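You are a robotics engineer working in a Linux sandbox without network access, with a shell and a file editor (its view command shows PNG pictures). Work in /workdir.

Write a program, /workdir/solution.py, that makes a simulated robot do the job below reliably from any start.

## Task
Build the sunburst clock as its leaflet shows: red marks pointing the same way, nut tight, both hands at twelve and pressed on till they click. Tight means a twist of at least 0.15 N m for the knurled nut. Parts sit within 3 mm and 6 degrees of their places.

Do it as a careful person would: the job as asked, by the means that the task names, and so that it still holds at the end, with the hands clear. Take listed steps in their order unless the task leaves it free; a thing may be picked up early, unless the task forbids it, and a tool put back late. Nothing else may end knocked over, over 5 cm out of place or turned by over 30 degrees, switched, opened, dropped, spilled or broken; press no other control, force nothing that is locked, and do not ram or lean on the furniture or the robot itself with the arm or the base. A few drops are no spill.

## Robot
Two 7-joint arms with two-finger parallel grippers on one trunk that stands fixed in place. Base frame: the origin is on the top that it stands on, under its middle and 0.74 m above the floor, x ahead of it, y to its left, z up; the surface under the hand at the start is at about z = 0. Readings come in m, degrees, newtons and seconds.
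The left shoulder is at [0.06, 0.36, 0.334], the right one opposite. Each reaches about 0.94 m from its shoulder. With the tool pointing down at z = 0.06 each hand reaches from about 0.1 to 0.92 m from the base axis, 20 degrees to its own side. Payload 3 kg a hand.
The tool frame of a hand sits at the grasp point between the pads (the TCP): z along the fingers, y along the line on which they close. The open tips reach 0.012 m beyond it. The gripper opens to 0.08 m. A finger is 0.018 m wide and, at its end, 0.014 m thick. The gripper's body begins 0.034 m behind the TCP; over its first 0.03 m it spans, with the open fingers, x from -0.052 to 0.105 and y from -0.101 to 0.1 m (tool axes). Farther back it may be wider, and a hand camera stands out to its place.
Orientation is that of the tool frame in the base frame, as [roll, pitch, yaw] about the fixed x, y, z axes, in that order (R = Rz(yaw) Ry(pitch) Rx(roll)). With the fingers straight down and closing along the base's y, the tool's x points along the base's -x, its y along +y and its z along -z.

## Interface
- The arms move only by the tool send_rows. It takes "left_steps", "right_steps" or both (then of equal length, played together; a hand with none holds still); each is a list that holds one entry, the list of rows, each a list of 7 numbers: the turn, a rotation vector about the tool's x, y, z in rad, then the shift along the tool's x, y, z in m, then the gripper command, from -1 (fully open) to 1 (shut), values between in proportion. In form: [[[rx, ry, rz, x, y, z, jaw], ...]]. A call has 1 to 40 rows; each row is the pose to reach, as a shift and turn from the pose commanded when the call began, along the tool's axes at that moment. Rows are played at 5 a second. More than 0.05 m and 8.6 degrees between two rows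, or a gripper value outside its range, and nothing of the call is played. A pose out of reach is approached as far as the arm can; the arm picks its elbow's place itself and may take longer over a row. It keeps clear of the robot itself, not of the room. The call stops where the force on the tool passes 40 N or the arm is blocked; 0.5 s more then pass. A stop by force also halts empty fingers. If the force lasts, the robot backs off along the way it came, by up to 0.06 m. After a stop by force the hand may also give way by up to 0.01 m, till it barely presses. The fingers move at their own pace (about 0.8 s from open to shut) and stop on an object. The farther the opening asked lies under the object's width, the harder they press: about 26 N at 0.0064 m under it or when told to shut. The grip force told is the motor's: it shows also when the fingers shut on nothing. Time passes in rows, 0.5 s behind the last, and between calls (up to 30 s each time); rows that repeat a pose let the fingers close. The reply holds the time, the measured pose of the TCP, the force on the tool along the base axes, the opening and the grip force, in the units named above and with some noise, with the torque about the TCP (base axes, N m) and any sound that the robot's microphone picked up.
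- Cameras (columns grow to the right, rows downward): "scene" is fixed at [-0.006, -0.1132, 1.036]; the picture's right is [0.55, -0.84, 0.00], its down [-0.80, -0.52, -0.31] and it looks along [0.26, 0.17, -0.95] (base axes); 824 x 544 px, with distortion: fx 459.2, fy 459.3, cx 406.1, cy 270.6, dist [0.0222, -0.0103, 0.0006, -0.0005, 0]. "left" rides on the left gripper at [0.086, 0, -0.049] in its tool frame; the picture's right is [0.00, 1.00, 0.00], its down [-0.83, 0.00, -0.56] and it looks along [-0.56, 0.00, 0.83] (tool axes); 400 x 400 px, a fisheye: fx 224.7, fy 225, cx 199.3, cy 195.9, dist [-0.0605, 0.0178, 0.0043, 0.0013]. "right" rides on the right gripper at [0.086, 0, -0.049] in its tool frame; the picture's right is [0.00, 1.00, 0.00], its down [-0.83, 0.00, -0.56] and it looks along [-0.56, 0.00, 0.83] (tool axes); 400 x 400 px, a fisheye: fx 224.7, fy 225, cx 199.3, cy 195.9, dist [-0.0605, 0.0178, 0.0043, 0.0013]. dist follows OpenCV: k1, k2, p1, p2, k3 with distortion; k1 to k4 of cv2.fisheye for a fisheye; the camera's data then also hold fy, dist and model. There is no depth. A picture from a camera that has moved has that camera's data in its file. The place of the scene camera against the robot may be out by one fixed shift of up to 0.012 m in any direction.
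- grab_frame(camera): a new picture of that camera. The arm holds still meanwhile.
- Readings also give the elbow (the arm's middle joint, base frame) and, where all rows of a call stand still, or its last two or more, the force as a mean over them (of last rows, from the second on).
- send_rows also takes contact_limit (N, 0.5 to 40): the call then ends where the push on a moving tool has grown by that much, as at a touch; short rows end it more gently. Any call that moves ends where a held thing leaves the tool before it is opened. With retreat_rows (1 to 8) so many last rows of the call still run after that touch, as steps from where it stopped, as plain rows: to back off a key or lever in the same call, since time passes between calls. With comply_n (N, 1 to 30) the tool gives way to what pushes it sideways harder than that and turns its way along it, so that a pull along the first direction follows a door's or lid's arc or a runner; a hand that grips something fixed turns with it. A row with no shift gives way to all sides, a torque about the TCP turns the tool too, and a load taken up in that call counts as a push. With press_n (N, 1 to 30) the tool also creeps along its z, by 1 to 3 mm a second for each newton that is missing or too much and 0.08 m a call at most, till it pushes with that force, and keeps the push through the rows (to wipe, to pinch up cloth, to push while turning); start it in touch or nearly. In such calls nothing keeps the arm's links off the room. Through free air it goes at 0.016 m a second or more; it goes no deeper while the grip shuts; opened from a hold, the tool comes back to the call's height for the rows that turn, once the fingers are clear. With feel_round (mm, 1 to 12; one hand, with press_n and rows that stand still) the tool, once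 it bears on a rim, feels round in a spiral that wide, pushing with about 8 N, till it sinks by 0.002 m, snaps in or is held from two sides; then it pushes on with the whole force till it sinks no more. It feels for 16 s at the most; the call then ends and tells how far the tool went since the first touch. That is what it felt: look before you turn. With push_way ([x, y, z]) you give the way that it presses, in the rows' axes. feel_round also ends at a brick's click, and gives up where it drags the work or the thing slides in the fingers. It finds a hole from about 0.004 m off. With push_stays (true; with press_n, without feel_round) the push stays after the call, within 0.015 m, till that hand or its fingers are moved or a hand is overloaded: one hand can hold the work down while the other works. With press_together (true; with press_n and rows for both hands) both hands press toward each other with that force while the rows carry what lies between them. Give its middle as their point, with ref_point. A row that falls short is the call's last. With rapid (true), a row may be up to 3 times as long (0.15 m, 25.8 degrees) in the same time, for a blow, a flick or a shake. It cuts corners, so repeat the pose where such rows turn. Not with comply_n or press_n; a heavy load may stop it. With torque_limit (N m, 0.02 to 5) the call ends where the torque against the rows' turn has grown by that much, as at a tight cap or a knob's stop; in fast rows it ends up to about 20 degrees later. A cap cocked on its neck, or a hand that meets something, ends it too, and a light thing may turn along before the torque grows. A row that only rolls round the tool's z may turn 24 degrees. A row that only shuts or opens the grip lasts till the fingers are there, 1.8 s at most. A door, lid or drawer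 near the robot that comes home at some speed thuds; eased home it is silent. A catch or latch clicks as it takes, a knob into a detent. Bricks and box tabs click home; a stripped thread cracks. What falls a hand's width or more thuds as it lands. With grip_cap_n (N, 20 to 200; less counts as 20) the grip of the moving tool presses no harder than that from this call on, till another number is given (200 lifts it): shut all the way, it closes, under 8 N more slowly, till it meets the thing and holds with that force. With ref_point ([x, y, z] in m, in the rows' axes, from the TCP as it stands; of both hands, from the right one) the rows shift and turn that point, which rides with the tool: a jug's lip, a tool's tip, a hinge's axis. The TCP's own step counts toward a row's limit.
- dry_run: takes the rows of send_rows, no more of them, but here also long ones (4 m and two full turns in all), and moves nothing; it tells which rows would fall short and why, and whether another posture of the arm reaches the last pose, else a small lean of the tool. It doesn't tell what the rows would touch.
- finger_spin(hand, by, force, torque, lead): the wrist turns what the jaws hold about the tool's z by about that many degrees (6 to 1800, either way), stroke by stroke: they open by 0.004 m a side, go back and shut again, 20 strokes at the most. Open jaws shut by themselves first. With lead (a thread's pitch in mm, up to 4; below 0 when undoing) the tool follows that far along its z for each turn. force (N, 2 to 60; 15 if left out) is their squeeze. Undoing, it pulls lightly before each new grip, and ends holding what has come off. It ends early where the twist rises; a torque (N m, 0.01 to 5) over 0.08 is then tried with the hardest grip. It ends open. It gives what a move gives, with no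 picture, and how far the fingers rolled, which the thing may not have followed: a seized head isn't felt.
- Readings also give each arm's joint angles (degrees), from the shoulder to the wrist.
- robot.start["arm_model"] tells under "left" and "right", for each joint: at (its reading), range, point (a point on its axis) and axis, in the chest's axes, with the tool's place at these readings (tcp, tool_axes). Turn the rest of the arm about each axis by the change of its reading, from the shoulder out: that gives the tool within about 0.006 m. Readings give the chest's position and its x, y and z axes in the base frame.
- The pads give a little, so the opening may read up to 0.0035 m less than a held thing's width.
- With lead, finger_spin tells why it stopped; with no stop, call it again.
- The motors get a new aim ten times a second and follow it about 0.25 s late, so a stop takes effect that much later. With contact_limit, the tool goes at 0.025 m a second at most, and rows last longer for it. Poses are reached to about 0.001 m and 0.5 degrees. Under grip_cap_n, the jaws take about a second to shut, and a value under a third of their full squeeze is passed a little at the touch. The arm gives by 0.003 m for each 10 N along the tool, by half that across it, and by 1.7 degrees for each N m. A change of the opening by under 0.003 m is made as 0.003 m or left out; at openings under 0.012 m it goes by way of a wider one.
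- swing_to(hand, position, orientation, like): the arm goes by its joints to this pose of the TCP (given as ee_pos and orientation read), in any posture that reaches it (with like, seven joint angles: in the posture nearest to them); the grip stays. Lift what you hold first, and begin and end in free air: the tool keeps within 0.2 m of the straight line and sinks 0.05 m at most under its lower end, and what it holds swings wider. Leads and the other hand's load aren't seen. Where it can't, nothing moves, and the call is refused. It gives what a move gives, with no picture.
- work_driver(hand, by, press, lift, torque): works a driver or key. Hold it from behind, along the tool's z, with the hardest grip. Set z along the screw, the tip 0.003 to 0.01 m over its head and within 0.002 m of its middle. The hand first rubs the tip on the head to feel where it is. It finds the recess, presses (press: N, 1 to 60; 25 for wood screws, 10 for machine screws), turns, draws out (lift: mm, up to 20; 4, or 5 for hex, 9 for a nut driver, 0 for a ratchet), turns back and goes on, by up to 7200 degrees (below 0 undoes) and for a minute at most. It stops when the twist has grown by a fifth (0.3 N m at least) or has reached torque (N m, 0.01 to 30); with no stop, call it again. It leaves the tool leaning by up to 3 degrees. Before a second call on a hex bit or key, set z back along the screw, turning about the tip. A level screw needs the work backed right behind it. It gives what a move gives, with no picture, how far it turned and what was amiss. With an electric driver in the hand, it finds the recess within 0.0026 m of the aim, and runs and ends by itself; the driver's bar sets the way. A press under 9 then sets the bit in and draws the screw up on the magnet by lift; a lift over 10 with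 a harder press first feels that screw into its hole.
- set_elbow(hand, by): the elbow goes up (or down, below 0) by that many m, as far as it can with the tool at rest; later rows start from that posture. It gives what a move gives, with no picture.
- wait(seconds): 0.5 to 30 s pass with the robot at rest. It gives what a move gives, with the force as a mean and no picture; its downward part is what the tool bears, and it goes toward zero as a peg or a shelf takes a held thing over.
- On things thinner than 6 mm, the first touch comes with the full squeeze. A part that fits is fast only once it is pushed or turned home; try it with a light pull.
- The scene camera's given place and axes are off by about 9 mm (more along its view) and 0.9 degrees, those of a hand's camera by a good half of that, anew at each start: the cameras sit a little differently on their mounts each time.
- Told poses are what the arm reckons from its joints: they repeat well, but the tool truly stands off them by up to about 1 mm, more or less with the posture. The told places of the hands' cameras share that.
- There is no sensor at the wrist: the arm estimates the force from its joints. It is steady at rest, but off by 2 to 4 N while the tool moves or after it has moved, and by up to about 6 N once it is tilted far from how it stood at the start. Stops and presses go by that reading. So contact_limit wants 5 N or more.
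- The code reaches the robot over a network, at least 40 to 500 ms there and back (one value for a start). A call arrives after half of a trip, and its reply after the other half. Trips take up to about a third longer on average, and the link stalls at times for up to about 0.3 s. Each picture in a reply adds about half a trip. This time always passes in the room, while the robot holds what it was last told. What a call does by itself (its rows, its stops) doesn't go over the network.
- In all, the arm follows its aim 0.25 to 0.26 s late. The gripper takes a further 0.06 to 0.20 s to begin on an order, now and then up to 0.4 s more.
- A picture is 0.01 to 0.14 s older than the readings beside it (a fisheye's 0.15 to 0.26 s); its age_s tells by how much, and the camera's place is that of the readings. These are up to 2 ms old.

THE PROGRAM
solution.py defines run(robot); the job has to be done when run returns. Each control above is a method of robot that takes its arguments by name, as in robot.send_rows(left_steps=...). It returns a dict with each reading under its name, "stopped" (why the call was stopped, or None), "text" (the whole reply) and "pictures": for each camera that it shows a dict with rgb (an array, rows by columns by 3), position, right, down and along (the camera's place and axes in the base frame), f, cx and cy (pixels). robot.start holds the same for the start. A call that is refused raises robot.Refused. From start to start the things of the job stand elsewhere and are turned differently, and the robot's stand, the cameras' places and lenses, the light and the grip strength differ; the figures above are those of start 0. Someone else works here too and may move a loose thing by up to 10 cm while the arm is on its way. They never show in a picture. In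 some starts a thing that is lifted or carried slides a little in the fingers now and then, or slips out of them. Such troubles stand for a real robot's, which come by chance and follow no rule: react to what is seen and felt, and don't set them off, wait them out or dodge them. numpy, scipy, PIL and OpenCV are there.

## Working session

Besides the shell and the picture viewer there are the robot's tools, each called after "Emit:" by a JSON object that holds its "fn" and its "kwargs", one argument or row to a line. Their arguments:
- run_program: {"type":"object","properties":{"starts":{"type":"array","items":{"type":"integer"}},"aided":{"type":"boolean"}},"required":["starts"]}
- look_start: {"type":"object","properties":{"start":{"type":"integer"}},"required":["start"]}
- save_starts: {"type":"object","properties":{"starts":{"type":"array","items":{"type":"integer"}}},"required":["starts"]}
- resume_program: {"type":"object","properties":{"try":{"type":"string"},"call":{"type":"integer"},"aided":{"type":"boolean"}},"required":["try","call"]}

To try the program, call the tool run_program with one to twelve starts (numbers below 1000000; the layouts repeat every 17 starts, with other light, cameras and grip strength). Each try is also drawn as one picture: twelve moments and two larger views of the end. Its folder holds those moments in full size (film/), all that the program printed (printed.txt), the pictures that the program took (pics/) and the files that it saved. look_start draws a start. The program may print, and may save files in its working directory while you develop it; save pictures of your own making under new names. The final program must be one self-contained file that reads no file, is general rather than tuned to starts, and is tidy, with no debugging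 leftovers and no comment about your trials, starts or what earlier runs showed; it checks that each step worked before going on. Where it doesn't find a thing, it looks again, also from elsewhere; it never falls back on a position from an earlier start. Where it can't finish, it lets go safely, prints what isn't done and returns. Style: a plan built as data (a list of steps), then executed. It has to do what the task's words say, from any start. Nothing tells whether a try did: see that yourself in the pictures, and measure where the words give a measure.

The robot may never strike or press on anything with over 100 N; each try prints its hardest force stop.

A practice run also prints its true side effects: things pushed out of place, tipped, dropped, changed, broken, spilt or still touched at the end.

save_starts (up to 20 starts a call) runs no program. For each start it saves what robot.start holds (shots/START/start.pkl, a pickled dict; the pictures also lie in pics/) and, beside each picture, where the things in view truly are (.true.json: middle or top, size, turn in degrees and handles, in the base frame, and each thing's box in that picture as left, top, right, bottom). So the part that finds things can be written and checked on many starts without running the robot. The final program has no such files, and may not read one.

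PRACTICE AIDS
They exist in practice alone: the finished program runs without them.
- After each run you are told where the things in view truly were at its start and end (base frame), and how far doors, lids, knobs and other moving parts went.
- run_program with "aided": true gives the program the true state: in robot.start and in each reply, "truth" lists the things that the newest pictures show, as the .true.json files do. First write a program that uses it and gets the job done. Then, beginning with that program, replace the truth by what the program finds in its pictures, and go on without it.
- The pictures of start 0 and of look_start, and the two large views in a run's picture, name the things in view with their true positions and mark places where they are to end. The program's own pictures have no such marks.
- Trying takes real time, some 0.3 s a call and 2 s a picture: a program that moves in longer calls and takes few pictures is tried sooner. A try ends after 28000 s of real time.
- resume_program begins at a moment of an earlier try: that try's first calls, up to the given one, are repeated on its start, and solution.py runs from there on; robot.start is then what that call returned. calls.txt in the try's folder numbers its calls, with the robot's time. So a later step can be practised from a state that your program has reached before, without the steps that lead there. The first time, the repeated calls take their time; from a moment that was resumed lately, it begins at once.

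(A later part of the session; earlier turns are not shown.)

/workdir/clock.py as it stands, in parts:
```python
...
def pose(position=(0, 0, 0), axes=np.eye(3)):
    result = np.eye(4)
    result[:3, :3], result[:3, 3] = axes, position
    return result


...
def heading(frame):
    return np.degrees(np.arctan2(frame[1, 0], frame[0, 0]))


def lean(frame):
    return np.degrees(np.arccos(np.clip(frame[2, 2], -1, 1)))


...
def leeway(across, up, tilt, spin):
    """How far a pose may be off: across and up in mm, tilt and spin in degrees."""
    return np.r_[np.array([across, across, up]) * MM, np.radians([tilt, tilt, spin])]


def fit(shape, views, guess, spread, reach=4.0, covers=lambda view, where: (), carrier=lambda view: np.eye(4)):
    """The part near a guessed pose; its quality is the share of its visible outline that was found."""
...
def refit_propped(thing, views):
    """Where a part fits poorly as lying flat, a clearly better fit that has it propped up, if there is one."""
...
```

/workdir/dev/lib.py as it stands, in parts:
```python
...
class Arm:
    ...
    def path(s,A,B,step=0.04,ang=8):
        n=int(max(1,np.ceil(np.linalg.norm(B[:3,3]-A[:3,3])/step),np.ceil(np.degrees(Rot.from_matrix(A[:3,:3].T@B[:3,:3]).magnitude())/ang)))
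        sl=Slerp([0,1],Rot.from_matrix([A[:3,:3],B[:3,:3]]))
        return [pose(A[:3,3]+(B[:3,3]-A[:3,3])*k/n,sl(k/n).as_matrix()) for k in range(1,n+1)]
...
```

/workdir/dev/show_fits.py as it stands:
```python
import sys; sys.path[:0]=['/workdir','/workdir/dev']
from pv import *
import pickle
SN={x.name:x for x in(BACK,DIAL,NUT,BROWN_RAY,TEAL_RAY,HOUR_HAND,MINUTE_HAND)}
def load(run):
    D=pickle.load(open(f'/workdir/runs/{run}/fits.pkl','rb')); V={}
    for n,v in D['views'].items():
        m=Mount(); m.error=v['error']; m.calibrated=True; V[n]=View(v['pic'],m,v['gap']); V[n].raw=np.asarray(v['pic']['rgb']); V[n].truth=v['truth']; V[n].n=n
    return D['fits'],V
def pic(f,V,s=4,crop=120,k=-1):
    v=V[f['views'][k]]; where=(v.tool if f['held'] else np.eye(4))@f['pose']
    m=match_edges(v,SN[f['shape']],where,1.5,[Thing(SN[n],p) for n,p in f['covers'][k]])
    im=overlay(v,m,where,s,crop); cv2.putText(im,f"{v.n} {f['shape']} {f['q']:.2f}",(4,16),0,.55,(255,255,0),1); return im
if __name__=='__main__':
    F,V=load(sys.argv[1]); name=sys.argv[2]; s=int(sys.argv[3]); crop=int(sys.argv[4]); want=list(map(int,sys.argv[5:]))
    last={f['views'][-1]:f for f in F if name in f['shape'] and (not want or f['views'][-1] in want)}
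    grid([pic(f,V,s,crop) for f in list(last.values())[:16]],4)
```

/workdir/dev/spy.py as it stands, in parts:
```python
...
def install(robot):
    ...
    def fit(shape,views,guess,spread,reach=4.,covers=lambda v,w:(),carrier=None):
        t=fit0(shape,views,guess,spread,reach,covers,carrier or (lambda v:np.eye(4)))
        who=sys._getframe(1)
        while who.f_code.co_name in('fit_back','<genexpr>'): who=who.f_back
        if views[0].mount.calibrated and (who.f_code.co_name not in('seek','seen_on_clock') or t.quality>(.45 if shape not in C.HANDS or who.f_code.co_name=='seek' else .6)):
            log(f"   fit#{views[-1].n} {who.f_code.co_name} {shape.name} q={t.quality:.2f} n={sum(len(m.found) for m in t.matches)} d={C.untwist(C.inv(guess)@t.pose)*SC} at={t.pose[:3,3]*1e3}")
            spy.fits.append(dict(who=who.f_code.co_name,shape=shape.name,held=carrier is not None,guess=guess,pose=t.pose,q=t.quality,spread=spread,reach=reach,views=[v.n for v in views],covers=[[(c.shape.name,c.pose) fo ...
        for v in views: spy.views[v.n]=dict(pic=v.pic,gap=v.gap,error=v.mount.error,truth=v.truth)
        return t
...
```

```bash
cd /workdir && sed -i 's/>=49\]/>=51]/' dev/t25.py && export OMP_NUM_THREADS=1 OPENBLAS_NUM_THREADS=1; (timeout 500 python dev/t25.py 0 > dev/r1.txt 2>&1 &); timeout 500 python dev/t25.py 1 > dev/r2.txt 2>&1; sleep 5; cat dev/r1.txt dev/r2.txt
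cat > dev/t26.py <<'EOF'
import sys; sys.path[:0]=['/workdir','/workdir/dev']
from show_fits import *
F,V=load('051_start39')
seen=set()
for f in F:
    if f['who']=='recognise' and f['views'][-1]>140 and f['views'][-1] not in seen and len(seen)<8:
        seen.add(f['views'][-1]); v=V[f['views'][-1]]; t0=time.time()
        t=fit(SN[f['shape']],[v],f['pose'],leeway(3,.6,.3,3),6); p=refit_propped(t,[v])
        print(v.n,round(t.quality,2),round(p.quality,2),p.pose[:3,3]*1e3,round(lean(p.pose),1),round(heading(p.pose)),round(time.time()-t0,1))
print([ (t['name'],t['centre'],t['yaw'],t['tilt'],t['foot_top_z']) for t in v.truth if 'brown' in t['name']])
EOF
python dev/t26.py; sed -n 125,140p runs/051_start39/calls.txt | cut -c1-200
```

```text
051_start39 10 ['dia 0.82', 'nut 0.90', 'hou 0.75', 'min 0.69', 'tea 0.85', 'tea 0.82', 'bro 0.80', 'bro 0.80', 'tea 0.79', 'bro 0.76'] 67
051_start41 10 ['dia 0.89', 'nut 0.87', 'hou 0.80', 'min 0.77', 'bro 0.92', 'tea 0.89', 'bro 0.89', 'bro 0.86', 'tea 0.85', 'tea 0.84'] 60
051_start43 10 ['dia 0.75', 'nut 0.83', 'hou 0.71', 'min 0.43', 'tea 0.71', 'bro 0.70', 'bro 0.67', 'tea 0.65', 'tea 0.61', 'bro 0.60'] 61
051_start45 10 ['dia 0.74', 'nut 0.88', 'min 0.74', 'hou 0.67', 'tea 0.76', 'bro 0.69', 'bro 0.67', 'tea 0.63', 'bro 0.58', 'tea 0.51'] 60
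051_start47 10 ['dia 0.78', 'nut 0.71', 'min 0.73', 'hou 0.63', 'bro 0.65', 'bro 0.64', 'bro 0.64', 'tea 0.63', 'tea 0.62', 'tea 0.60'] 60
051_start40 10 ['dia 0.80', 'nut 0.83', 'hou 0.77', 'min 0.71', 'tea 0.76', 'bro 0.76', 'bro 0.73', 'bro 0.71', 'tea 0.65', 'tea 0.63'] 66
051_start42 10 ['dia 0.71', 'nut 0.64', 'hou 0.61', 'min 0.56', 'bro 0.68', 'tea 0.61', 'tea 0.60', 'tea 0.57', 'bro 0.56', 'bro 0.55'] 61
051_start44 10 ['dia 0.89', 'nut 0.95', 'min 0.80', 'hou 0.78', 'bro 0.80', 'tea 0.79', 'tea 0.77', 'bro 0.76', 'bro 0.76', 'tea 0.66'] 61
051_start46 10 ['dia 0.72', 'nut 0.76', 'hou 0.79', 'min 0.56', 'tea 0.85', 'bro 0.84', 'tea 0.83', 'bro 0.80', 'bro 0.78', 'tea 0.74'] 59
051_start48 10 ['dia 0.81', 'nut 0.87', 'hou 0.76', 'min 0.70', 'tea 0.84', 'tea 0.76', 'bro 0.74', 'bro 0.74', 'tea 0.70', 'bro 0.67'] 59
153 0.54 0.96 [313.64 380.45   6.71] 6.0 67 0.3
161 0.58 0.96 [313.62 380.53   6.89] 6.2 67 0.3
170 0.58 0.98 [313.66 380.49   6.7 ] 5.8 67 0.3
178 0.56 0.98 [313.55 380.47   7.03] 6.1 67 0.3
186 0.53 0.97 [313.54 380.32   6.85] 5.9 67 0.3
194 0.56 0.98 [314.24 380.8    6.39] 7.9 67 0.3
202 0.56 0.97 [313.73 380.27   7.29] 6.1 66 0.3
210 0.52 0.98 [314.07 379.97   6.75] 7.4 67 0.3
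[('long brown ray', [0.316, 0.386, 0.011], 67.0, 6, [0.0, 0.022]), ('long brown ray', [0.225, 0.002, 0.022], -137.0, 0, [0.018, 0.026]), ('long brown ray', [0.383, 0.038, 0.022], -17.0, 0, [0.018, 0.026])]
125 201.6 s grab_frame
126 204.8 s send_rows
127 206.7 s send_rows
128 208.2 s send_rows
129 209.1 s send_rows
130 209.2 s grab_frame
131 211.9 s send_rows
132 213.4 s swing_to
133 214.6 s swing_to
134 215.5 s send_rows
135 217.0 s send_rows
136 219.1 s swing_to
137 219.9 s send_rows
138 220.1 s grab_frame
139 221.9 s swing_to
140 223.6 s swing_to
```

```bash
cd /workdir && cat > solution.py <<'EOF'
import sys; sys.path[:0]=['/workdir','/workdir/dev']; import spy, clock as C
def prepare(job):
    t=[t for t in job.loose if t.shape is C.BROWN_RAY][0]; job.loose.remove(t); job.last_seen[C.BROWN_RAY]=t.pose
    for a in job.arms.values(): a.jaw=0.03
def run(robot): spy.run(robot,'/workdir/runs/051_start39/state2.pkl',3,4,prepare)
EOF
sed -i "s/who.f_code.co_name not in('seek','seen_on_clock') or t.quality>(.45 if shape not in C.HANDS or who.f_code.co_name=='seek' else .6)/who.f_code.co_name not in('candidates','seen_on_clock','refit_propped') or t.quality>(.45 if who.f_code.co_name=='candidates' else .65)/; s/in('fit_back','<genexpr>')/in('fit_back','<genexpr>','<listcomp>','best_of')/" dev/spy.py; grep -n "candidates" dev/spy.py | cut -c1-200
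```

```text
44:        if views[0].mount.calibrated and (who.f_code.co_name not in('candidates','seen_on_clock','refit_propped') or t.quality>(.45 if who.f_code.co_name=='candidates' else .65)):
```

Emit:
{"fn": "resume_program", "kwargs": {
  "try": "051_start39",
  "call": 134,
  "aided": true
}}

```text
start 39: the program ran to its end; ended at 2388 s after 927 calls; force stops 0; side effects: none; picture: runs/052_start39/film.png
truly, at the start (base frame, m): clock back middle [0.304, 0.062, 0.028], turned -107.0 degrees; long brown ray middle [0.205, 0.352, 0.014], turned 80.0 degrees; long brown ray middle [0.298, 0.339, 0.014], turned 82.0 degrees; long brown ray middle [0.39, 0.326, 0.014], turned 84.0 degrees; short teal ray middle [0.249, 0.332, 0.014], turned 80.0 degrees; short teal ray middle [0.342, 0.319, 0.014], turned 82.0 degrees; short teal ray middle [0.435, 0.306, 0.014], turned 84.0 degrees; clock dial middle [0.444, -0.258, 0.007], turned -133.0 degrees; knurled nut middle [0.312, -0.175, 0.005], turned -1.0 degrees; short hour hand middle [0.307, -0.236, 0.005], turned 68.0 degrees; long minute hand middle [0.235, -0.258, 0.005], turned -110.0 degrees; clock leaflet middle [0.66, 0.081, 0.133], turned -91.0 degrees; star middle [0.29, 0.5, 0.035], turned -90.0 degrees; medium tree tier middle [0.445, 0.635, 0.031], turned -108.0 degrees; ray rest middle [0.317, 0.328, 0.005], turned -98.0 degrees; yellow peg light middle [0.309, 0.547, 0.025], turned -150.0 degrees
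truly, at the end (base frame, m): clock back middle [0.304, 0.062, 0.028], turned -107.0 degrees; long brown ray middle [0.169, 0.379, 0.011], turned 103.0 degrees; long brown ray middle [0.226, 0.001, 0.022], turned -137.0 degrees; long brown ray middle [0.383, 0.038, 0.022], turned -17.0 degrees; short teal ray middle [0.249, 0.333, 0.014], turned 80.0 degrees; short teal ray middle [0.342, 0.32, 0.014], turned 82.0 degrees; short teal ray middle [0.435, 0.306, 0.014], turned 84.0 degrees; clock dial middle [0.444, -0.258, 0.007], turned -133.0 degrees; knurled nut middle [0.312, -0.175, 0.005], turned -1.0 degrees; short hour hand middle [0.307, -0.236, 0.005], turned 68.0 degrees; long minute hand middle [0.235, -0.258, 0.005], turned -110.0 degrees; yellow peg light middle [0.309, 0.655, 0.025], turned 90.0 degrees; yellow peg light middle [0.309, 0.619, 0.025], turned 130.0 degrees; red peg light middle [0.271, 0.619, 0.025], turned 130.0 degrees; yellow peg light middle [0.309, 0.583, 0.025], turned 170.0 degrees; red peg light middle [0.271, 0.583, 0.025], turned 170.0 degrees
long brown ray at 8: the long brown ray is out of reach
long brown ray at 8: the long brown ray is out of reach
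long brown ray at 8: the long brown ray is out of reach
long brown ray at 8: the long brown ray is out of reach
long brown ray at 8: no long brown ray was found
long brown ray at 8: no long brown ray was found
long brown ray at 8: no long brown ray was found
long brown ray at 8: no long brown ray was found
GAVE UP at long brown ray at 8
```

```bash
cd /workdir && head -90 runs/052_start39/log.txt | cut -c1-220
```

```text
== 3 long brown ray at 8 call 0 t=0 real=0
   fit#7 candidates long brown ray q=0.69 n=180 d=[ 0.68  0.39  0.64 -0.12 -0.07  0.09] at=[170.05 373.47   0.64]
   fit#7 candidates long brown ray q=0.51 n=180 d=[ 0.64 -0.42 -0.09 -0.02 -0.02  1.51] at=[166.3  388.16  -0.09]
   fit#7 candidates long brown ray q=0.82 n=180 d=[ 0.51 -1.18 -0.1  -0.06  0.09  0.32] at=[171.62 373.62   9.9 ]
   fit#7 candidates long brown ray q=0.47 n=180 d=[ 0.75 -1.29  0.19  0.03 -0.04  1.24] at=[167.48 385.86  10.19]
   fit#7 candidates long brown ray q=0.73 n=180 d=[ 0.75 -0.22 -0.93  0.11  0.12  0.47] at=[172.62 373.66  17.07]
   fit#7 refit_propped long brown ray q=0.95 n=180 d=[-0.64 -2.03  4.2  -9.89  5.5   1.64] at=[172.16 373.27   7.84]
   fit#7 refit_propped long brown ray q=0.94 n=180 d=[ -1.26  -2.06   4.26 -10.02  -2.31   0.98] at=[172.2  373.25   8.04]
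   fit#7 refit_propped long brown ray q=0.95 n=180 d=[ -2.34  -2.12   4.45  -9.87 -13.68   0.09] at=[172.26 373.25   8.62]
   fit#7 refit_propped long brown ray q=0.95 n=180 d=[-0.62 -2.64  3.77 -2.99  5.28  2.07] at=[172.22 373.29   7.74]
   fit#7 refit_propped long brown ray q=0.96 n=180 d=[-0.62 -3.43  3.03  7.3   4.99  2.72] at=[172.31 373.32   7.66]
   fit#7 refit_propped long brown ray q=0.94 n=180 d=[-0.06 -2.02  4.07 -9.9  13.31  2.31] at=[172.15 373.27   7.67]
   fit#7 refit_propped long brown ray q=0.96 n=180 d=[ 0.73 -1.99  3.82 -9.71 25.02  3.29] at=[172.12 373.27   7.48]
   fit#7 refit_propped long brown ray q=0.74 n=180 d=[ 0.06 -0.67  5.46 -8.43 -1.21 -0.16] at=[171.42 373.83   8.96]
   fit#7 refit_propped long brown ray q=0.77 n=180 d=[ 0.26  3.36  5.54  0.16 -3.86  0.62] at=[168.76 373.46  10.  ]
   fit#7 refit_propped long brown ray q=0.67 n=180 d=[  8.87   2.22   5.52  16.75 -24.77   4.97] at=[170.47 380.96   9.61]
   fit#7 refit_propped long brown ray q=0.68 n=180 d=[  9.65   1.84   3.77  11.   -12.66   2.29] at=[170.04 381.1    9.76]
   fit#7 refit_propped long brown ray q=0.72 n=180 d=[  8.24   3.43   6.52  12.85 -31.63   9.6 ] at=[170.79 380.82   9.85]
choice None
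   fit#11 candidates long brown ray q=0.70 n=90 d=[-0.21  0.16  0.25  0.   -0.    0.69] at=[170.2  373.08   0.25]
   fit#11 candidates long brown ray q=0.83 n=90 d=[-0.21 -0.55  0.05 -0.    0.03  0.79] at=[170.9  373.23  10.05]
   fit#11 candidates long brown ray q=0.79 n=90 d=[ 0.46 -0.99 -0.43 -0.01  0.    1.02] at=[171.19 373.97  17.57]
   fit#11 refit_propped long brown ray q=0.83 n=90 d=[ 0.04 -0.87  7.25 -0.79  2.65  0.22] at=[171.04 373.3   10.5 ]
   fit#11 refit_propped long brown ray q=0.81 n=90 d=[-0.98 -0.98  7.29 -1.45 -4.1   0.21] at=[171.14 373.33  10.61]
   fit#11 refit_propped long brown ray q=0.81 n=90 d=[ -2.34  -0.5    5.93   2.6  -12.57   0.7 ] at=[170.72 373.02   9.62]
   fit#11 refit_propped long brown ray q=0.99 n=90 d=[-0.48 -2.69  4.87 -5.66  6.36  1.91] at=[172.24 373.04   8.45]
   fit#11 refit_propped long brown ray q=0.98 n=90 d=[-0.57 -3.62  3.77  4.34  5.81  2.59] at=[172.38 372.97   8.03]
   fit#11 refit_propped long brown ray q=0.82 n=90 d=[ 1.04 -0.88  7.26 -0.83  9.66  0.25] at=[171.05 373.29  10.58]
   fit#11 refit_propped long brown ray q=0.94 n=90 d=[  0.77  -1.87   4.13 -12.46  24.62   3.32] at=[172.17 372.81   7.4 ]
   fit#11 refit_propped long brown ray q=0.84 n=90 d=[-0.35  0.83  6.17  2.11  6.28 -0.32] at=[170.31 372.74   9.48]
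   fit#11 refit_propped long brown ray q=0.84 n=90 d=[-0.35  2.19  5.88 -7.19  7.18 -1.28] at=[170.23 372.72   9.53]
choice None
   fit#14 candidates long brown ray q=0.76 n=90 d=[ 0.07 -0.04  0.22  0.   -0.01  0.63] at=[170.27 373.12   0.22]
   fit#14 candidates long brown ray q=0.79 n=90 d=[-0.13 -0.75  0.06 -0.    0.03  0.85] at=[171.   373.07  10.06]
   fit#14 candidates long brown ray q=0.74 n=90 d=[-0.29 -1.2  -0.27 -0.    0.04  1.28] at=[171.47 373.    17.73]
choice None
choice None
   fit#17 candidates long brown ray q=0.73 n=90 d=[1.84 0.1  0.25 0.01 0.02 0.63] at=[170.53 372.85   0.25]
   fit#17 candidates long brown ray q=0.84 n=90 d=[-0.34 -0.07  0.05 -0.    0.03  0.84] at=[171.14 372.75  10.05]
   fit#17 candidates long brown ray q=0.74 n=90 d=[ 0.29 -0.42 -0.38 -0.01  0.02  1.34] at=[171.35 373.44  17.62]
   fit#17 candidates long brown ray q=0.49 n=17 d=[ 3.91  0.23  0.04  0.    0.01 -0.57] at=[306.86 320.4   18.04]
   fit#25 candidates long brown ray q=0.66 n=90 d=[0.61 1.46 0.37 0.01 0.02 0.64] at=[169.45 373.36   0.37]
   fit#25 candidates long brown ray q=0.77 n=90 d=[0.61 0.56 0.2  0.   0.02 0.76] at=[170.33 373.55  10.2 ]
   fit#25 candidates long brown ray q=0.73 n=90 d=[-0.83  0.49 -0.32 -0.01  0.03  1.08] at=[170.69 374.16  17.68]
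   fit#25 refit_propped long brown ray q=0.89 n=90 d=[  0.07  -1.93   5.98 -11.29   7.9    1.48] at=[171.32 373.85   9.36]
   fit#25 refit_propped long brown ray q=0.93 n=90 d=[ -0.74  -1.94   5.97 -11.38   0.13   0.69] at=[171.33 373.88   9.39]
   fit#25 refit_propped long brown ray q=0.93 n=90 d=[ -1.98  -1.95   5.84 -11.5  -11.64  -0.48] at=[171.32 373.92   9.54]
   fit#25 refit_propped long brown ray q=0.92 n=90 d=[-0.44 -2.67  4.26 -6.25  5.32  1.7 ] at=[171.55 373.38   7.96]
   fit#25 refit_propped long brown ray q=0.92 n=90 d=[-0.42 -3.53  3.45  4.19  5.15  2.36] at=[171.63 373.41   7.83]
   fit#25 refit_propped long brown ray q=0.74 n=90 d=[ 1.47 -1.78  7.7  -5.73 11.07  0.89] at=[171.1  374.12  11.21]
   fit#25 refit_propped long brown ray q=0.92 n=90 d=[  0.93  -1.99   4.15 -13.08  24.44   3.47] at=[171.51 373.26   7.59]
   fit#25 refit_propped long brown ray q=0.82 n=90 d=[-0.17  0.85  5.98  4.7   7.08 -0.55] at=[169.48 373.19   9.42]
   fit#25 refit_propped long brown ray q=0.82 n=90 d=[-0.31  1.98  5.1  -5.7   6.52 -1.25] at=[169.41 373.04   8.85]
choice None
   fit#33 candidates long brown ray q=0.73 n=90 d=[1.33 0.52 0.36 0.   0.01 0.84] at=[170.55 373.08   0.36]
   fit#33 candidates long brown ray q=0.86 n=90 d=[-0.71  0.35  0.01 -0.    0.02  0.89] at=[171.13 373.11  10.01]
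   fit#33 candidates long brown ray q=0.73 n=90 d=[ 0.41 -0.06 -0.46 -0.01 -0.01  1.01] at=[171.3  374.29  17.54]
   fit#33 candidates long brown ray q=0.46 n=63 d=[ 0.   -0.54 -0.03  0.01 -0.01 -1.94] at=[229.36 329.34  17.97]
   fit#33 candidates long brown ray q=0.47 n=40 d=[-1.73  1.62 -0.03  0.02  0.   -0.25] at=[251.1  326.3   17.97]
   fit#41 candidates long brown ray q=0.67 n=90 d=[ 0.85 -0.5   0.31  0.01  0.02  0.59] at=[169.64 372.82   0.31]
   fit#41 candidates long brown ray q=0.73 n=90 d=[-0.68 -1.    0.11  0.    0.02  0.72] at=[170.44 373.43  10.11]
   fit#41 candidates long brown ray q=0.73 n=90 d=[-0.07 -1.52 -0.39 -0.01  0.02  0.87] at=[170.83 374.13  17.61]
   fit#64 candidates long brown ray q=0.58 n=278 d=[-0.48 -0.58  1.41 -0.03  0.12 -2.3 ] at=[170.68 377.69   1.41]
   fit#64 candidates long brown ray q=0.75 n=275 d=[-0.2   0.15 -0.27 -0.    0.56  0.56] at=[171.89 373.77   9.73]
   fit#92 seek_back clock back q=0.85 n=401 d=[-0.47  0.31  0.46  0.17  0.02  0.6 ] at=[294.74  65.45   0.46]
   fit#92 seek_back clock back q=0.86 n=401 d=[0.02 0.   0.01 0.02 0.   0.  ] at=[294.75  65.44   0.47]
   fit#92 refit_propped long brown ray q=0.78 n=162 d=[ 12.73  10.11 -29.37   5.27  -0.19   2.33] at=[377.27  38.63  20.13]
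   fit#92 refit_propped long brown ray q=0.77 n=161 d=[  8.54   6.69 -33.1    3.3    7.46   1.98] at=[377.85  39.24  19.03]
   fit#92 refit_propped long brown ray q=0.66 n=161 d=[ 11.87   1.61 -30.18  -9.79   1.39   2.64] at=[376.42  38.81  20.96]
   fit#92 refit_propped long brown ray q=0.76 n=161 d=[ 13.07  -4.39 -32.3  -14.73  -0.47   2.29] at=[377.93  39.45  18.77]
   fit#101 seek_back clock back q=0.88 n=399 d=[-0.98  0.16 -0.72  0.29 -0.05  0.57] at=[293.87  65.89  -0.72]
   fit#101 seek_back clock back q=0.88 n=399 d=[-0.01 -0.   -0.05  0.09 -0.01  0.01] at=[293.86  65.89  -0.77]
   fit#101 refit_propped long brown ray q=0.67 n=180 d=[ 13.35   7.11 -33.51   0.94   0.21   2.08] at=[377.7   39.94  17.16]
   fit#101 refit_propped long brown ray q=0.72 n=180 d=[  8.56   6.96 -35.35   1.18   7.96   2.17] at=[377.7   39.78  16.86]
   fit#159 seek_back clock back q=0.88 n=317 d=[ 0.11  0.83 -0.87 -0.12 -0.07  0.51] at=[294.22  66.65  -0.87]
   fit#159 seek_back clock back q=0.87 n=315 d=[-0.04  0.01 -0.03 -0.03 -0.01  0.01] at=[294.19  66.67  -0.9 ]
   fit#168 seek_back clock back q=0.88 n=316 d=[ 0.32  0.18  0.43 -0.2  -0.2   0.55] at=[294.55  66.75   0.43]
   fit#168 seek_back clock back q=0.88 n=316 d=[ 0.05 -0.03  0.04 -0.05 -0.02 -0.  ] at=[294.59  66.71   0.47]
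   fit#182 candidates long brown ray q=0.58 n=31 d=[-0.96  2.35  0.01  0.    0.   -2.74] at=[459.69 350.95   0.01]
   fit#182 candidates long brown ray q=0.54 n=28 d=[ 1.62 -1.87  0.02 -0.    0.   -1.46] at=[460.06 366.47   0.02]
   fit#182 candidates long brown ray q=0.63 n=27 d=[-0.7   1.87  0.01  0.    0.   -2.06] at=[458.16 357.23  18.01]
   fit#208 candidates long brown ray q=0.78 n=180 d=[-0.78 -0.43  0.13  0.05  0.13 -1.78] at=[170.62 377.35   0.13]
   fit#208 candidates long brown ray q=0.72 n=180 d=[-1.28 -0.88 -0.48  0.07  0.3  -1.06] at=[171.18 372.99   9.52]
   fit#208 candidates long brown ray q=0.51 n=180 d=[ 1.02  0.29 -0.58  0.03  0.24  1.3 ] at=[171.51 370.93  17.42]
   fit#218 candidates long brown ray q=0.81 n=180 d=[0.59 0.44 0.06 0.05 0.16 1.26] at=[169.45 378.49   0.06]
   fit#218 candidates long brown ray q=0.74 n=180 d=[-0.4  -0.17 -0.63  0.08  0.37  1.88] at=[170.25 373.65   9.37]
   fit#218 candidates long brown ray q=0.64 n=180 d=[-1.76 -0.9  -0.76 -0.03  0.21  1.99] at=[171.24 368.46  17.24]
   fit#228 seek_back clock back q=0.92 n=327 d=[ 0.6  -0.35 -0.34 -0.15  0.18  0.62] at=[295.05  66.19  -0.34]
   fit#228 seek_back clock back q=0.92 n=327 d=[-0.01 -0.    0.01 -0.    0.03  0.01] at=[295.04  66.19  -0.33]
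   fit#238 seek_back clock back q=0.93 n=328 d=[ 1.25 -0.41  0.56 -0.3   0.08  0.53] at=[296.1   65.41   0.56]
```

View /workdir/runs/052_start39/film.png

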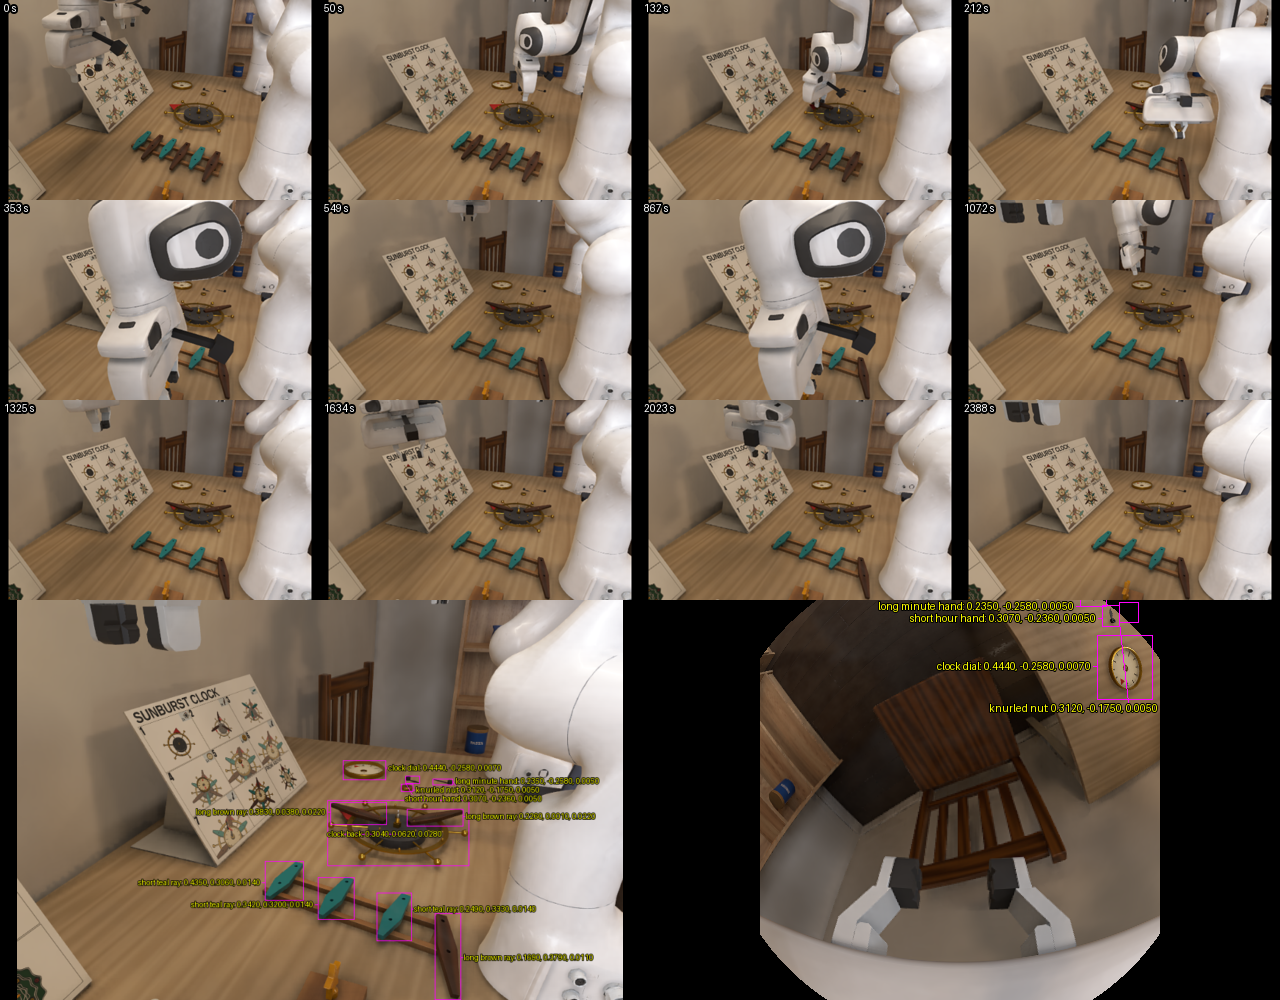

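```bash
cd /workdir && grep -n "== 3" -A48 runs/051_start39/log.txt | cut -c1-240
```

```text
68:== 3 long brown ray at 8 call 118 t=189.9 real=529
69-choice None
70-choice ('left', 'cost 21.1 drawback 18.4 yaw 30 tilt 45 x -41 open 40 parked -50.0', array([ 19.,   1.,  29., 165., -20.,  58.,  -6.]), array([204.56, 346.88,  10.79]))
71-   fit#123 recognise long brown ray q=0.76 n=90 d=[-0.65 -0.22  0.11  0.03  0.04 -0.  ] at=[204.66 346.2   10.9 ]
72-   fit#123 recognise long brown ray q=0.77 n=90 d=[-0.65 -0.23  0.11  0.03  0.03  0.71] at=[204.66 346.2   10.91]
73-   fit#123 recognise long brown ray q=0.43 n=90 d=[ 1.1  -1.19 -0.02  0.03 -0.07  1.96] at=[206.2  358.    10.77]
74-   fit#123 confirm short teal ray q=0.78 n=76 d=[-0.23 -0.85 -0.32 -0.03 -0.03 -0.02] at=[251.48 339.79  10.19]
75- #124 approach l {'contact_limit': 8.0} z=44.0 F=[0.1, -1.9, 3.9] T=-0.07 gap=0.0394/0.2 
76-   fit#126 approach long brown ray q=0.70 n=90 d=[-0.4  -0.05 -0.05  0.    0.11  0.16] at=[204.63 345.79  10.86]
77- #127 close_on l {'contact_limit': 7.0} z=28.1 F=[-1.0, -1.8, 3.5] T=-0.14 gap=0.0394/0.1 
78-   fit#131 recognise long brown ray q=0.67 n=82 d=[ 8.29  0.2   0.35  0.   -0.13 -0.51] at=[180.1  351.33  11.2 ]
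79-   fit#131 recognise long brown ray q=0.76 n=83 d=[ 0.58  0.27  0.05  0.01  0.13 -0.45] at=[179.64 353.05  10.91]
80-   fit#131 recognise long brown ray q=0.31 n=84 d=[ 0.99  0.56  0.07 -0.   -0.06 -2.5 ] at=[176.44 363.84  10.93]
81- #134 set_down l {} z=122.7 F=[0.2, -1.0, 3.9] T=0.14 gap=0.0/18.5 ['stopped (left hand): the held thing left the tool; the commanded pose is now the measured one']
82-   fit#143 seek long brown ray q=0.67 n=144 d=[ 0.55 -1.41  0.64  0.05  0.16  0.23] at=[316.12 384.06   0.64]
83-   fit#143 seek long brown ray q=0.61 n=140 d=[-0.21 -0.08 -0.2   0.05  0.25 -0.46] at=[314.6  381.88   9.8 ]
84-choice ('right', 'cost 7.9 drawback 1.5 yaw 180 tilt 0 x -25 open 29 parked 5.0', array([ 64.,  58.,  11.,  67., -11.,  56.,   9.]), array([316.12, 384.06,   0.64]))
85-   fit#153 recognise long brown ray q=0.50 n=90 d=[ 1.51  0.9   0.41 -0.    0.3  -0.46] at=[315.88 385.81   1.05]
86-   fit#153 recognise long brown ray q=0.51 n=90 d=[ 0.61  0.33  0.15 -0.    0.34 -0.35] at=[316.06 386.25   0.79]
87-   fit#153 recognise long brown ray q=0.27 n=73 d=[ 0.03  0.23 -0.14 -0.01  0.03 -0.29] at=[332.48 375.26   0.5 ]
88-   fit#153 confirm short teal ray q=0.99 n=76 d=[-0.03  0.94 -1.15  0.08  0.04  0.1 ] at=[343.28 326.63   9.12]
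89-   fit#153 confirm short teal ray q=0.89 n=76 d=[ 0.11  1.35 -0.77  0.01  0.12  0.15] at=[250.17 340.14   9.42]
90- #154 approach r {'contact_limit': 8.0} z=30.3 F=[-1.7, 0.2, 1.7] T=-0.11 gap=0.0293/0.1 
91-   fit#156 approach long brown ray q=0.40 n=90 d=[ 1.06  0.51  0.67  0.01  0.06 -0.84] at=[316.02 387.43   1.46]
92-choice ('right', 'cost 6.8 drawback 1.5 yaw 180 tilt 0 x -25 open 29 parked 5.0', array([ 65.,  59.,   9.,  66., -10.,  56.,   9.]), array([316.06, 386.25,   0.79]))
93-   fit#161 recognise long brown ray q=0.54 n=90 d=[-0.73 -0.5   0.57  0.04  0.2   0.94] at=[316.23 385.38   1.36]
94-   fit#161 recognise long brown ray q=0.54 n=90 d=[0.89 0.03 0.39 0.02 0.19 0.63] at=[316.38 385.59   1.18]
95-   fit#161 recognise long brown ray q=0.33 n=90 d=[-2.53  0.79 -0.2   0.03 -0.07 -3.43] at=[322.32 398.74   0.59]
96-   fit#161 confirm short teal ray q=0.99 n=76 d=[ 0.19 -0.34 -0.24  0.08 -0.04  0.03] at=[343.64 326.77   8.89]
97- #162 approach r {'contact_limit': 8.0} z=31.8 F=[-1.0, 0.8, 1.7] T=0.09 gap=0.0293/0.0 
98- #163 approach r {'contact_limit': 8.0} z=30.7 F=[-1.2, 1.2, 1.5] T=-0.03 gap=0.0293/0.0 
99-   fit#165 approach long brown ray q=0.33 n=90 d=[-0.48 -0.11  0.1  -0.01  0.03  0.13] at=[316.15 384.9    1.46]
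100-choice ('right', 'cost 6.7 drawback 1.5 yaw 180 tilt 0 x -25 open 29 parked 5.0', array([ 64.,  59.,  12.,  66., -12.,  56.,   9.]), array([316.23, 385.38,   1.36]))
101-   fit#170 recognise long brown ray q=0.56 n=90 d=[ 0.06  0.5  -0.01 -0.01  0.39 -0.83] at=[315.79 385.63   1.35]
102-   fit#170 recognise long brown ray q=0.54 n=90 d=[ 2.03 -0.31  0.01 -0.01  0.39 -0.19] at=[315.81 385.63   1.37]
103-   fit#170 recognise long brown ray q=0.36 n=90 d=[-2.36  0.24 -0.06  0.03 -0.05 -3.36] at=[321.92 397.94   1.3 ]
104-   fit#170 confirm short teal ray q=1.00 n=76 d=[-0.16  0.05 -0.14  0.07 -0.09  0.06] at=[343.57 326.61   8.75]
105- #171 approach r {'contact_limit': 8.0} z=31.4 F=[-2.0, -0.8, 0.3] T=-0.04 gap=0.0293/0.0 
106-   fit#173 approach long brown ray q=0.37 n=90 d=[-0.3   0.37  0.29  0.01  0.09 -0.7 ] at=[315.33 385.51   1.65]
107-choice ('right', 'cost 6.8 drawback 1.5 yaw 180 tilt 0 x -25 open 29 parked 5.0', array([ 65.,  59.,  10.,  66., -10.,  56.,   9.]), array([315.79, 385.63,   1.35]))
108-   fit#178 recognise long brown ray q=0.53 n=90 d=[ 0.32 -0.19  0.11  0.06  0.34  0.25] at=[316.09 385.85   1.46]
109-   fit#178 recognise long brown ray q=0.56 n=90 d=[ 0.29 -0.19  0.12  0.06  0.35  0.06] at=[316.07 385.82   1.47]
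110-   fit#178 recognise long brown ray q=0.25 n=72 d=[ 0.82  0.5   0.11 -0.02  0.04 -0.31] at=[332.55 374.56   1.47]
111-   fit#178 confirm short teal ray q=0.97 n=76 d=[ 0.26 -0.12 -0.11  0.04 -0.1   0.09] at=[343.72 326.86   8.64]
112-   fit#178 confirm short teal ray q=0.92 n=76 d=[ 0.21  0.01 -0.08 -0.01  0.12  0.  ] at=[250.2  340.35   9.34]
113- #179 approach r {'contact_limit': 8.0} z=30.9 F=[-0.1, -1.3, 1.0] T=0.05 gap=0.0293/0.1 
114-   fit#181 approach long brown ray q=0.40 n=90 d=[ 1.23  0.48  0.79 -0.01  0.12 -1.03] at=[316.12 387.14   2.26]
115-choice ('right', 'cost 6.8 drawback 1.5 yaw 180 tilt 0 x -25 open 29 parked 5.0', array([ 65.,  59.,  10.,  66., -11.,  56.,   9.]), array([316.07, 385.82,   1.47]))
116-   fit#186 recognise long brown ray q=0.52 n=90 d=[-0.28  0.06  0.    0.11  0.36 -0.38] at=[315.91 385.59   1.47]
```

```bash
cd /workdir && grep -l "slipped\|left the tool\|shifted" runs/*/printed.txt | while read f; do echo "== $f"; grep "slipped\|left the tool\|shifted" $f | cut -c1-140; done; ls runs | wc -l; for r in runs/0{48,49,50,51}_*; do echo "$r $(grep -c '^choice None' $r/log.txt) $(grep '^choice (' $r/log.txt | awk -F'cost ' '{split($2,a," "); if (a[1]>9) printf "%s/%s/t%s ", a[1],a[3],a[7]}') | $(head -c 300 $r/printed.txt | tr '\n' ';' | cut -c1-200)"; done
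```

```text
== runs/014_start8/printed.txt
minute hand at twelve: the minute hand has shifted in the fingers
== runs/039_start21/printed.txt
clock.Setback: the right arm was stopped (stopped (right hand): the held thing left the tool; the commanded pose is now the measured one)
== runs/041_start21/printed.txt
clock.Setback: the right arm was stopped (stopped (right hand): the held thing left the tool; the commanded pose is now the measured one)
== runs/048_start18/printed.txt
minute hand at twelve: the left arm was stopped (stopped (left hand): the held thing left the tool; the commanded pose is now the measured o
While recovering: the minute hand slipped out of the fingers
== runs/050_start31/printed.txt
long brown ray at 8: the long brown ray slipped out of the fingers
nut on its thread: the nut slipped out of the fingers
== runs/051_start39/printed.txt
long brown ray at 8: the left arm was stopped (stopped (left hand): the held thing left the tool; the commanded pose is now the measured one
While recovering: the long brown ray slipped out of the fingers
97
runs/048_start18 2 14.0/9.9/t20  | minute hand at twelve: the left arm was stopped (stopped (left hand): the held thing left the tool; the commanded pose is now the measured one);While recovering: the minute hand slipped out of the fin
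runs/048_start21 1 12.7/10.0/t52  | done 1264 s;
runs/048_start23 0  | long brown ray at 4: the long brown ray moved as the fingers closed;long brown ray at 4: the long brown ray moved as the fingers closed;long brown ray at 4: the long brown ray is not where it was seen
runs/048_start28 1  | done 1198 s;
runs/049_start23 0 9.2/3.6/t10  | done 1336 s;
runs/049_start24 0  | done 1587 s;
runs/049_start26 0  | done 1503 s;
runs/049_start27 0 10.2/5.1/t10  | long brown ray at 8: there is no free spot for the long brown ray;While recovering: there is no free spot for the long brown ray;long brown ray at 8: there is no free spot for the long brown ray;While
runs/049_start29 0  | done 1876 s;
runs/049_start32 0 10.8/6.5/t15  | done 1450 s;
runs/050_start25 0  | done 1592 s;
runs/050_start27 0 10.1/5.1/t10  | long brown ray at 8: the long brown ray does not go down to its place;done 1717 s;
runs/050_start30 0  | done 1724 s;
runs/050_start31 0 9.7/5.1/t10  | long brown ray at 8: the long brown ray slipped out of the fingers;nut on its thread: the nut slipped out of the fingers;done 1895 s;
runs/050_start33 0  | done 1704 s;
runs/050_start34 1  | done 1761 s;
runs/050_start35 2 14.2/11.5/t45  | done 1716 s;
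runs/050_start36 0  | done 1631 s;
runs/050_start37 0  | done 1724 s;
runs/050_start38 1 12.9/10.0/t52  | done 1724 s;
runs/051_start39 1 21.1/18.4/t45  | long brown ray at 8: the left arm was stopped (stopped (left hand): the held thing left the tool; the commanded pose is now the measured one);While recovering: the long brown ray slipped out of the fi
runs/051_start40 0 9.1/3.6/t10  | long brown ray at 8: the fingers did not close well on the long brown ray;done 1582 s;
runs/051_start41 0  | done 1743 s;
runs/051_start42 0  | done 1398 s;
runs/051_start43 0 10.0/2.7/t0 10.0/2.7/t0 10.0/2.7/t0 10.0/2.7/t0  | minute hand at twelve: the left arm found no free way;minute hand at twelve: the right arm found no free way;minute hand at twelve: the right arm found no free way;minute hand at twelve: the left arm 
runs/051_start44 1 10.2/5.1/t10  | done 1587 s;
runs/051_start45 3  | short teal ray at 10: the short teal ray is out of reach;done 1477 s;
runs/051_start46 0  | done 1568 s;
runs/051_start47 0  | done 1442 s;
runs/051_start48 0  | done 1549 s;
```

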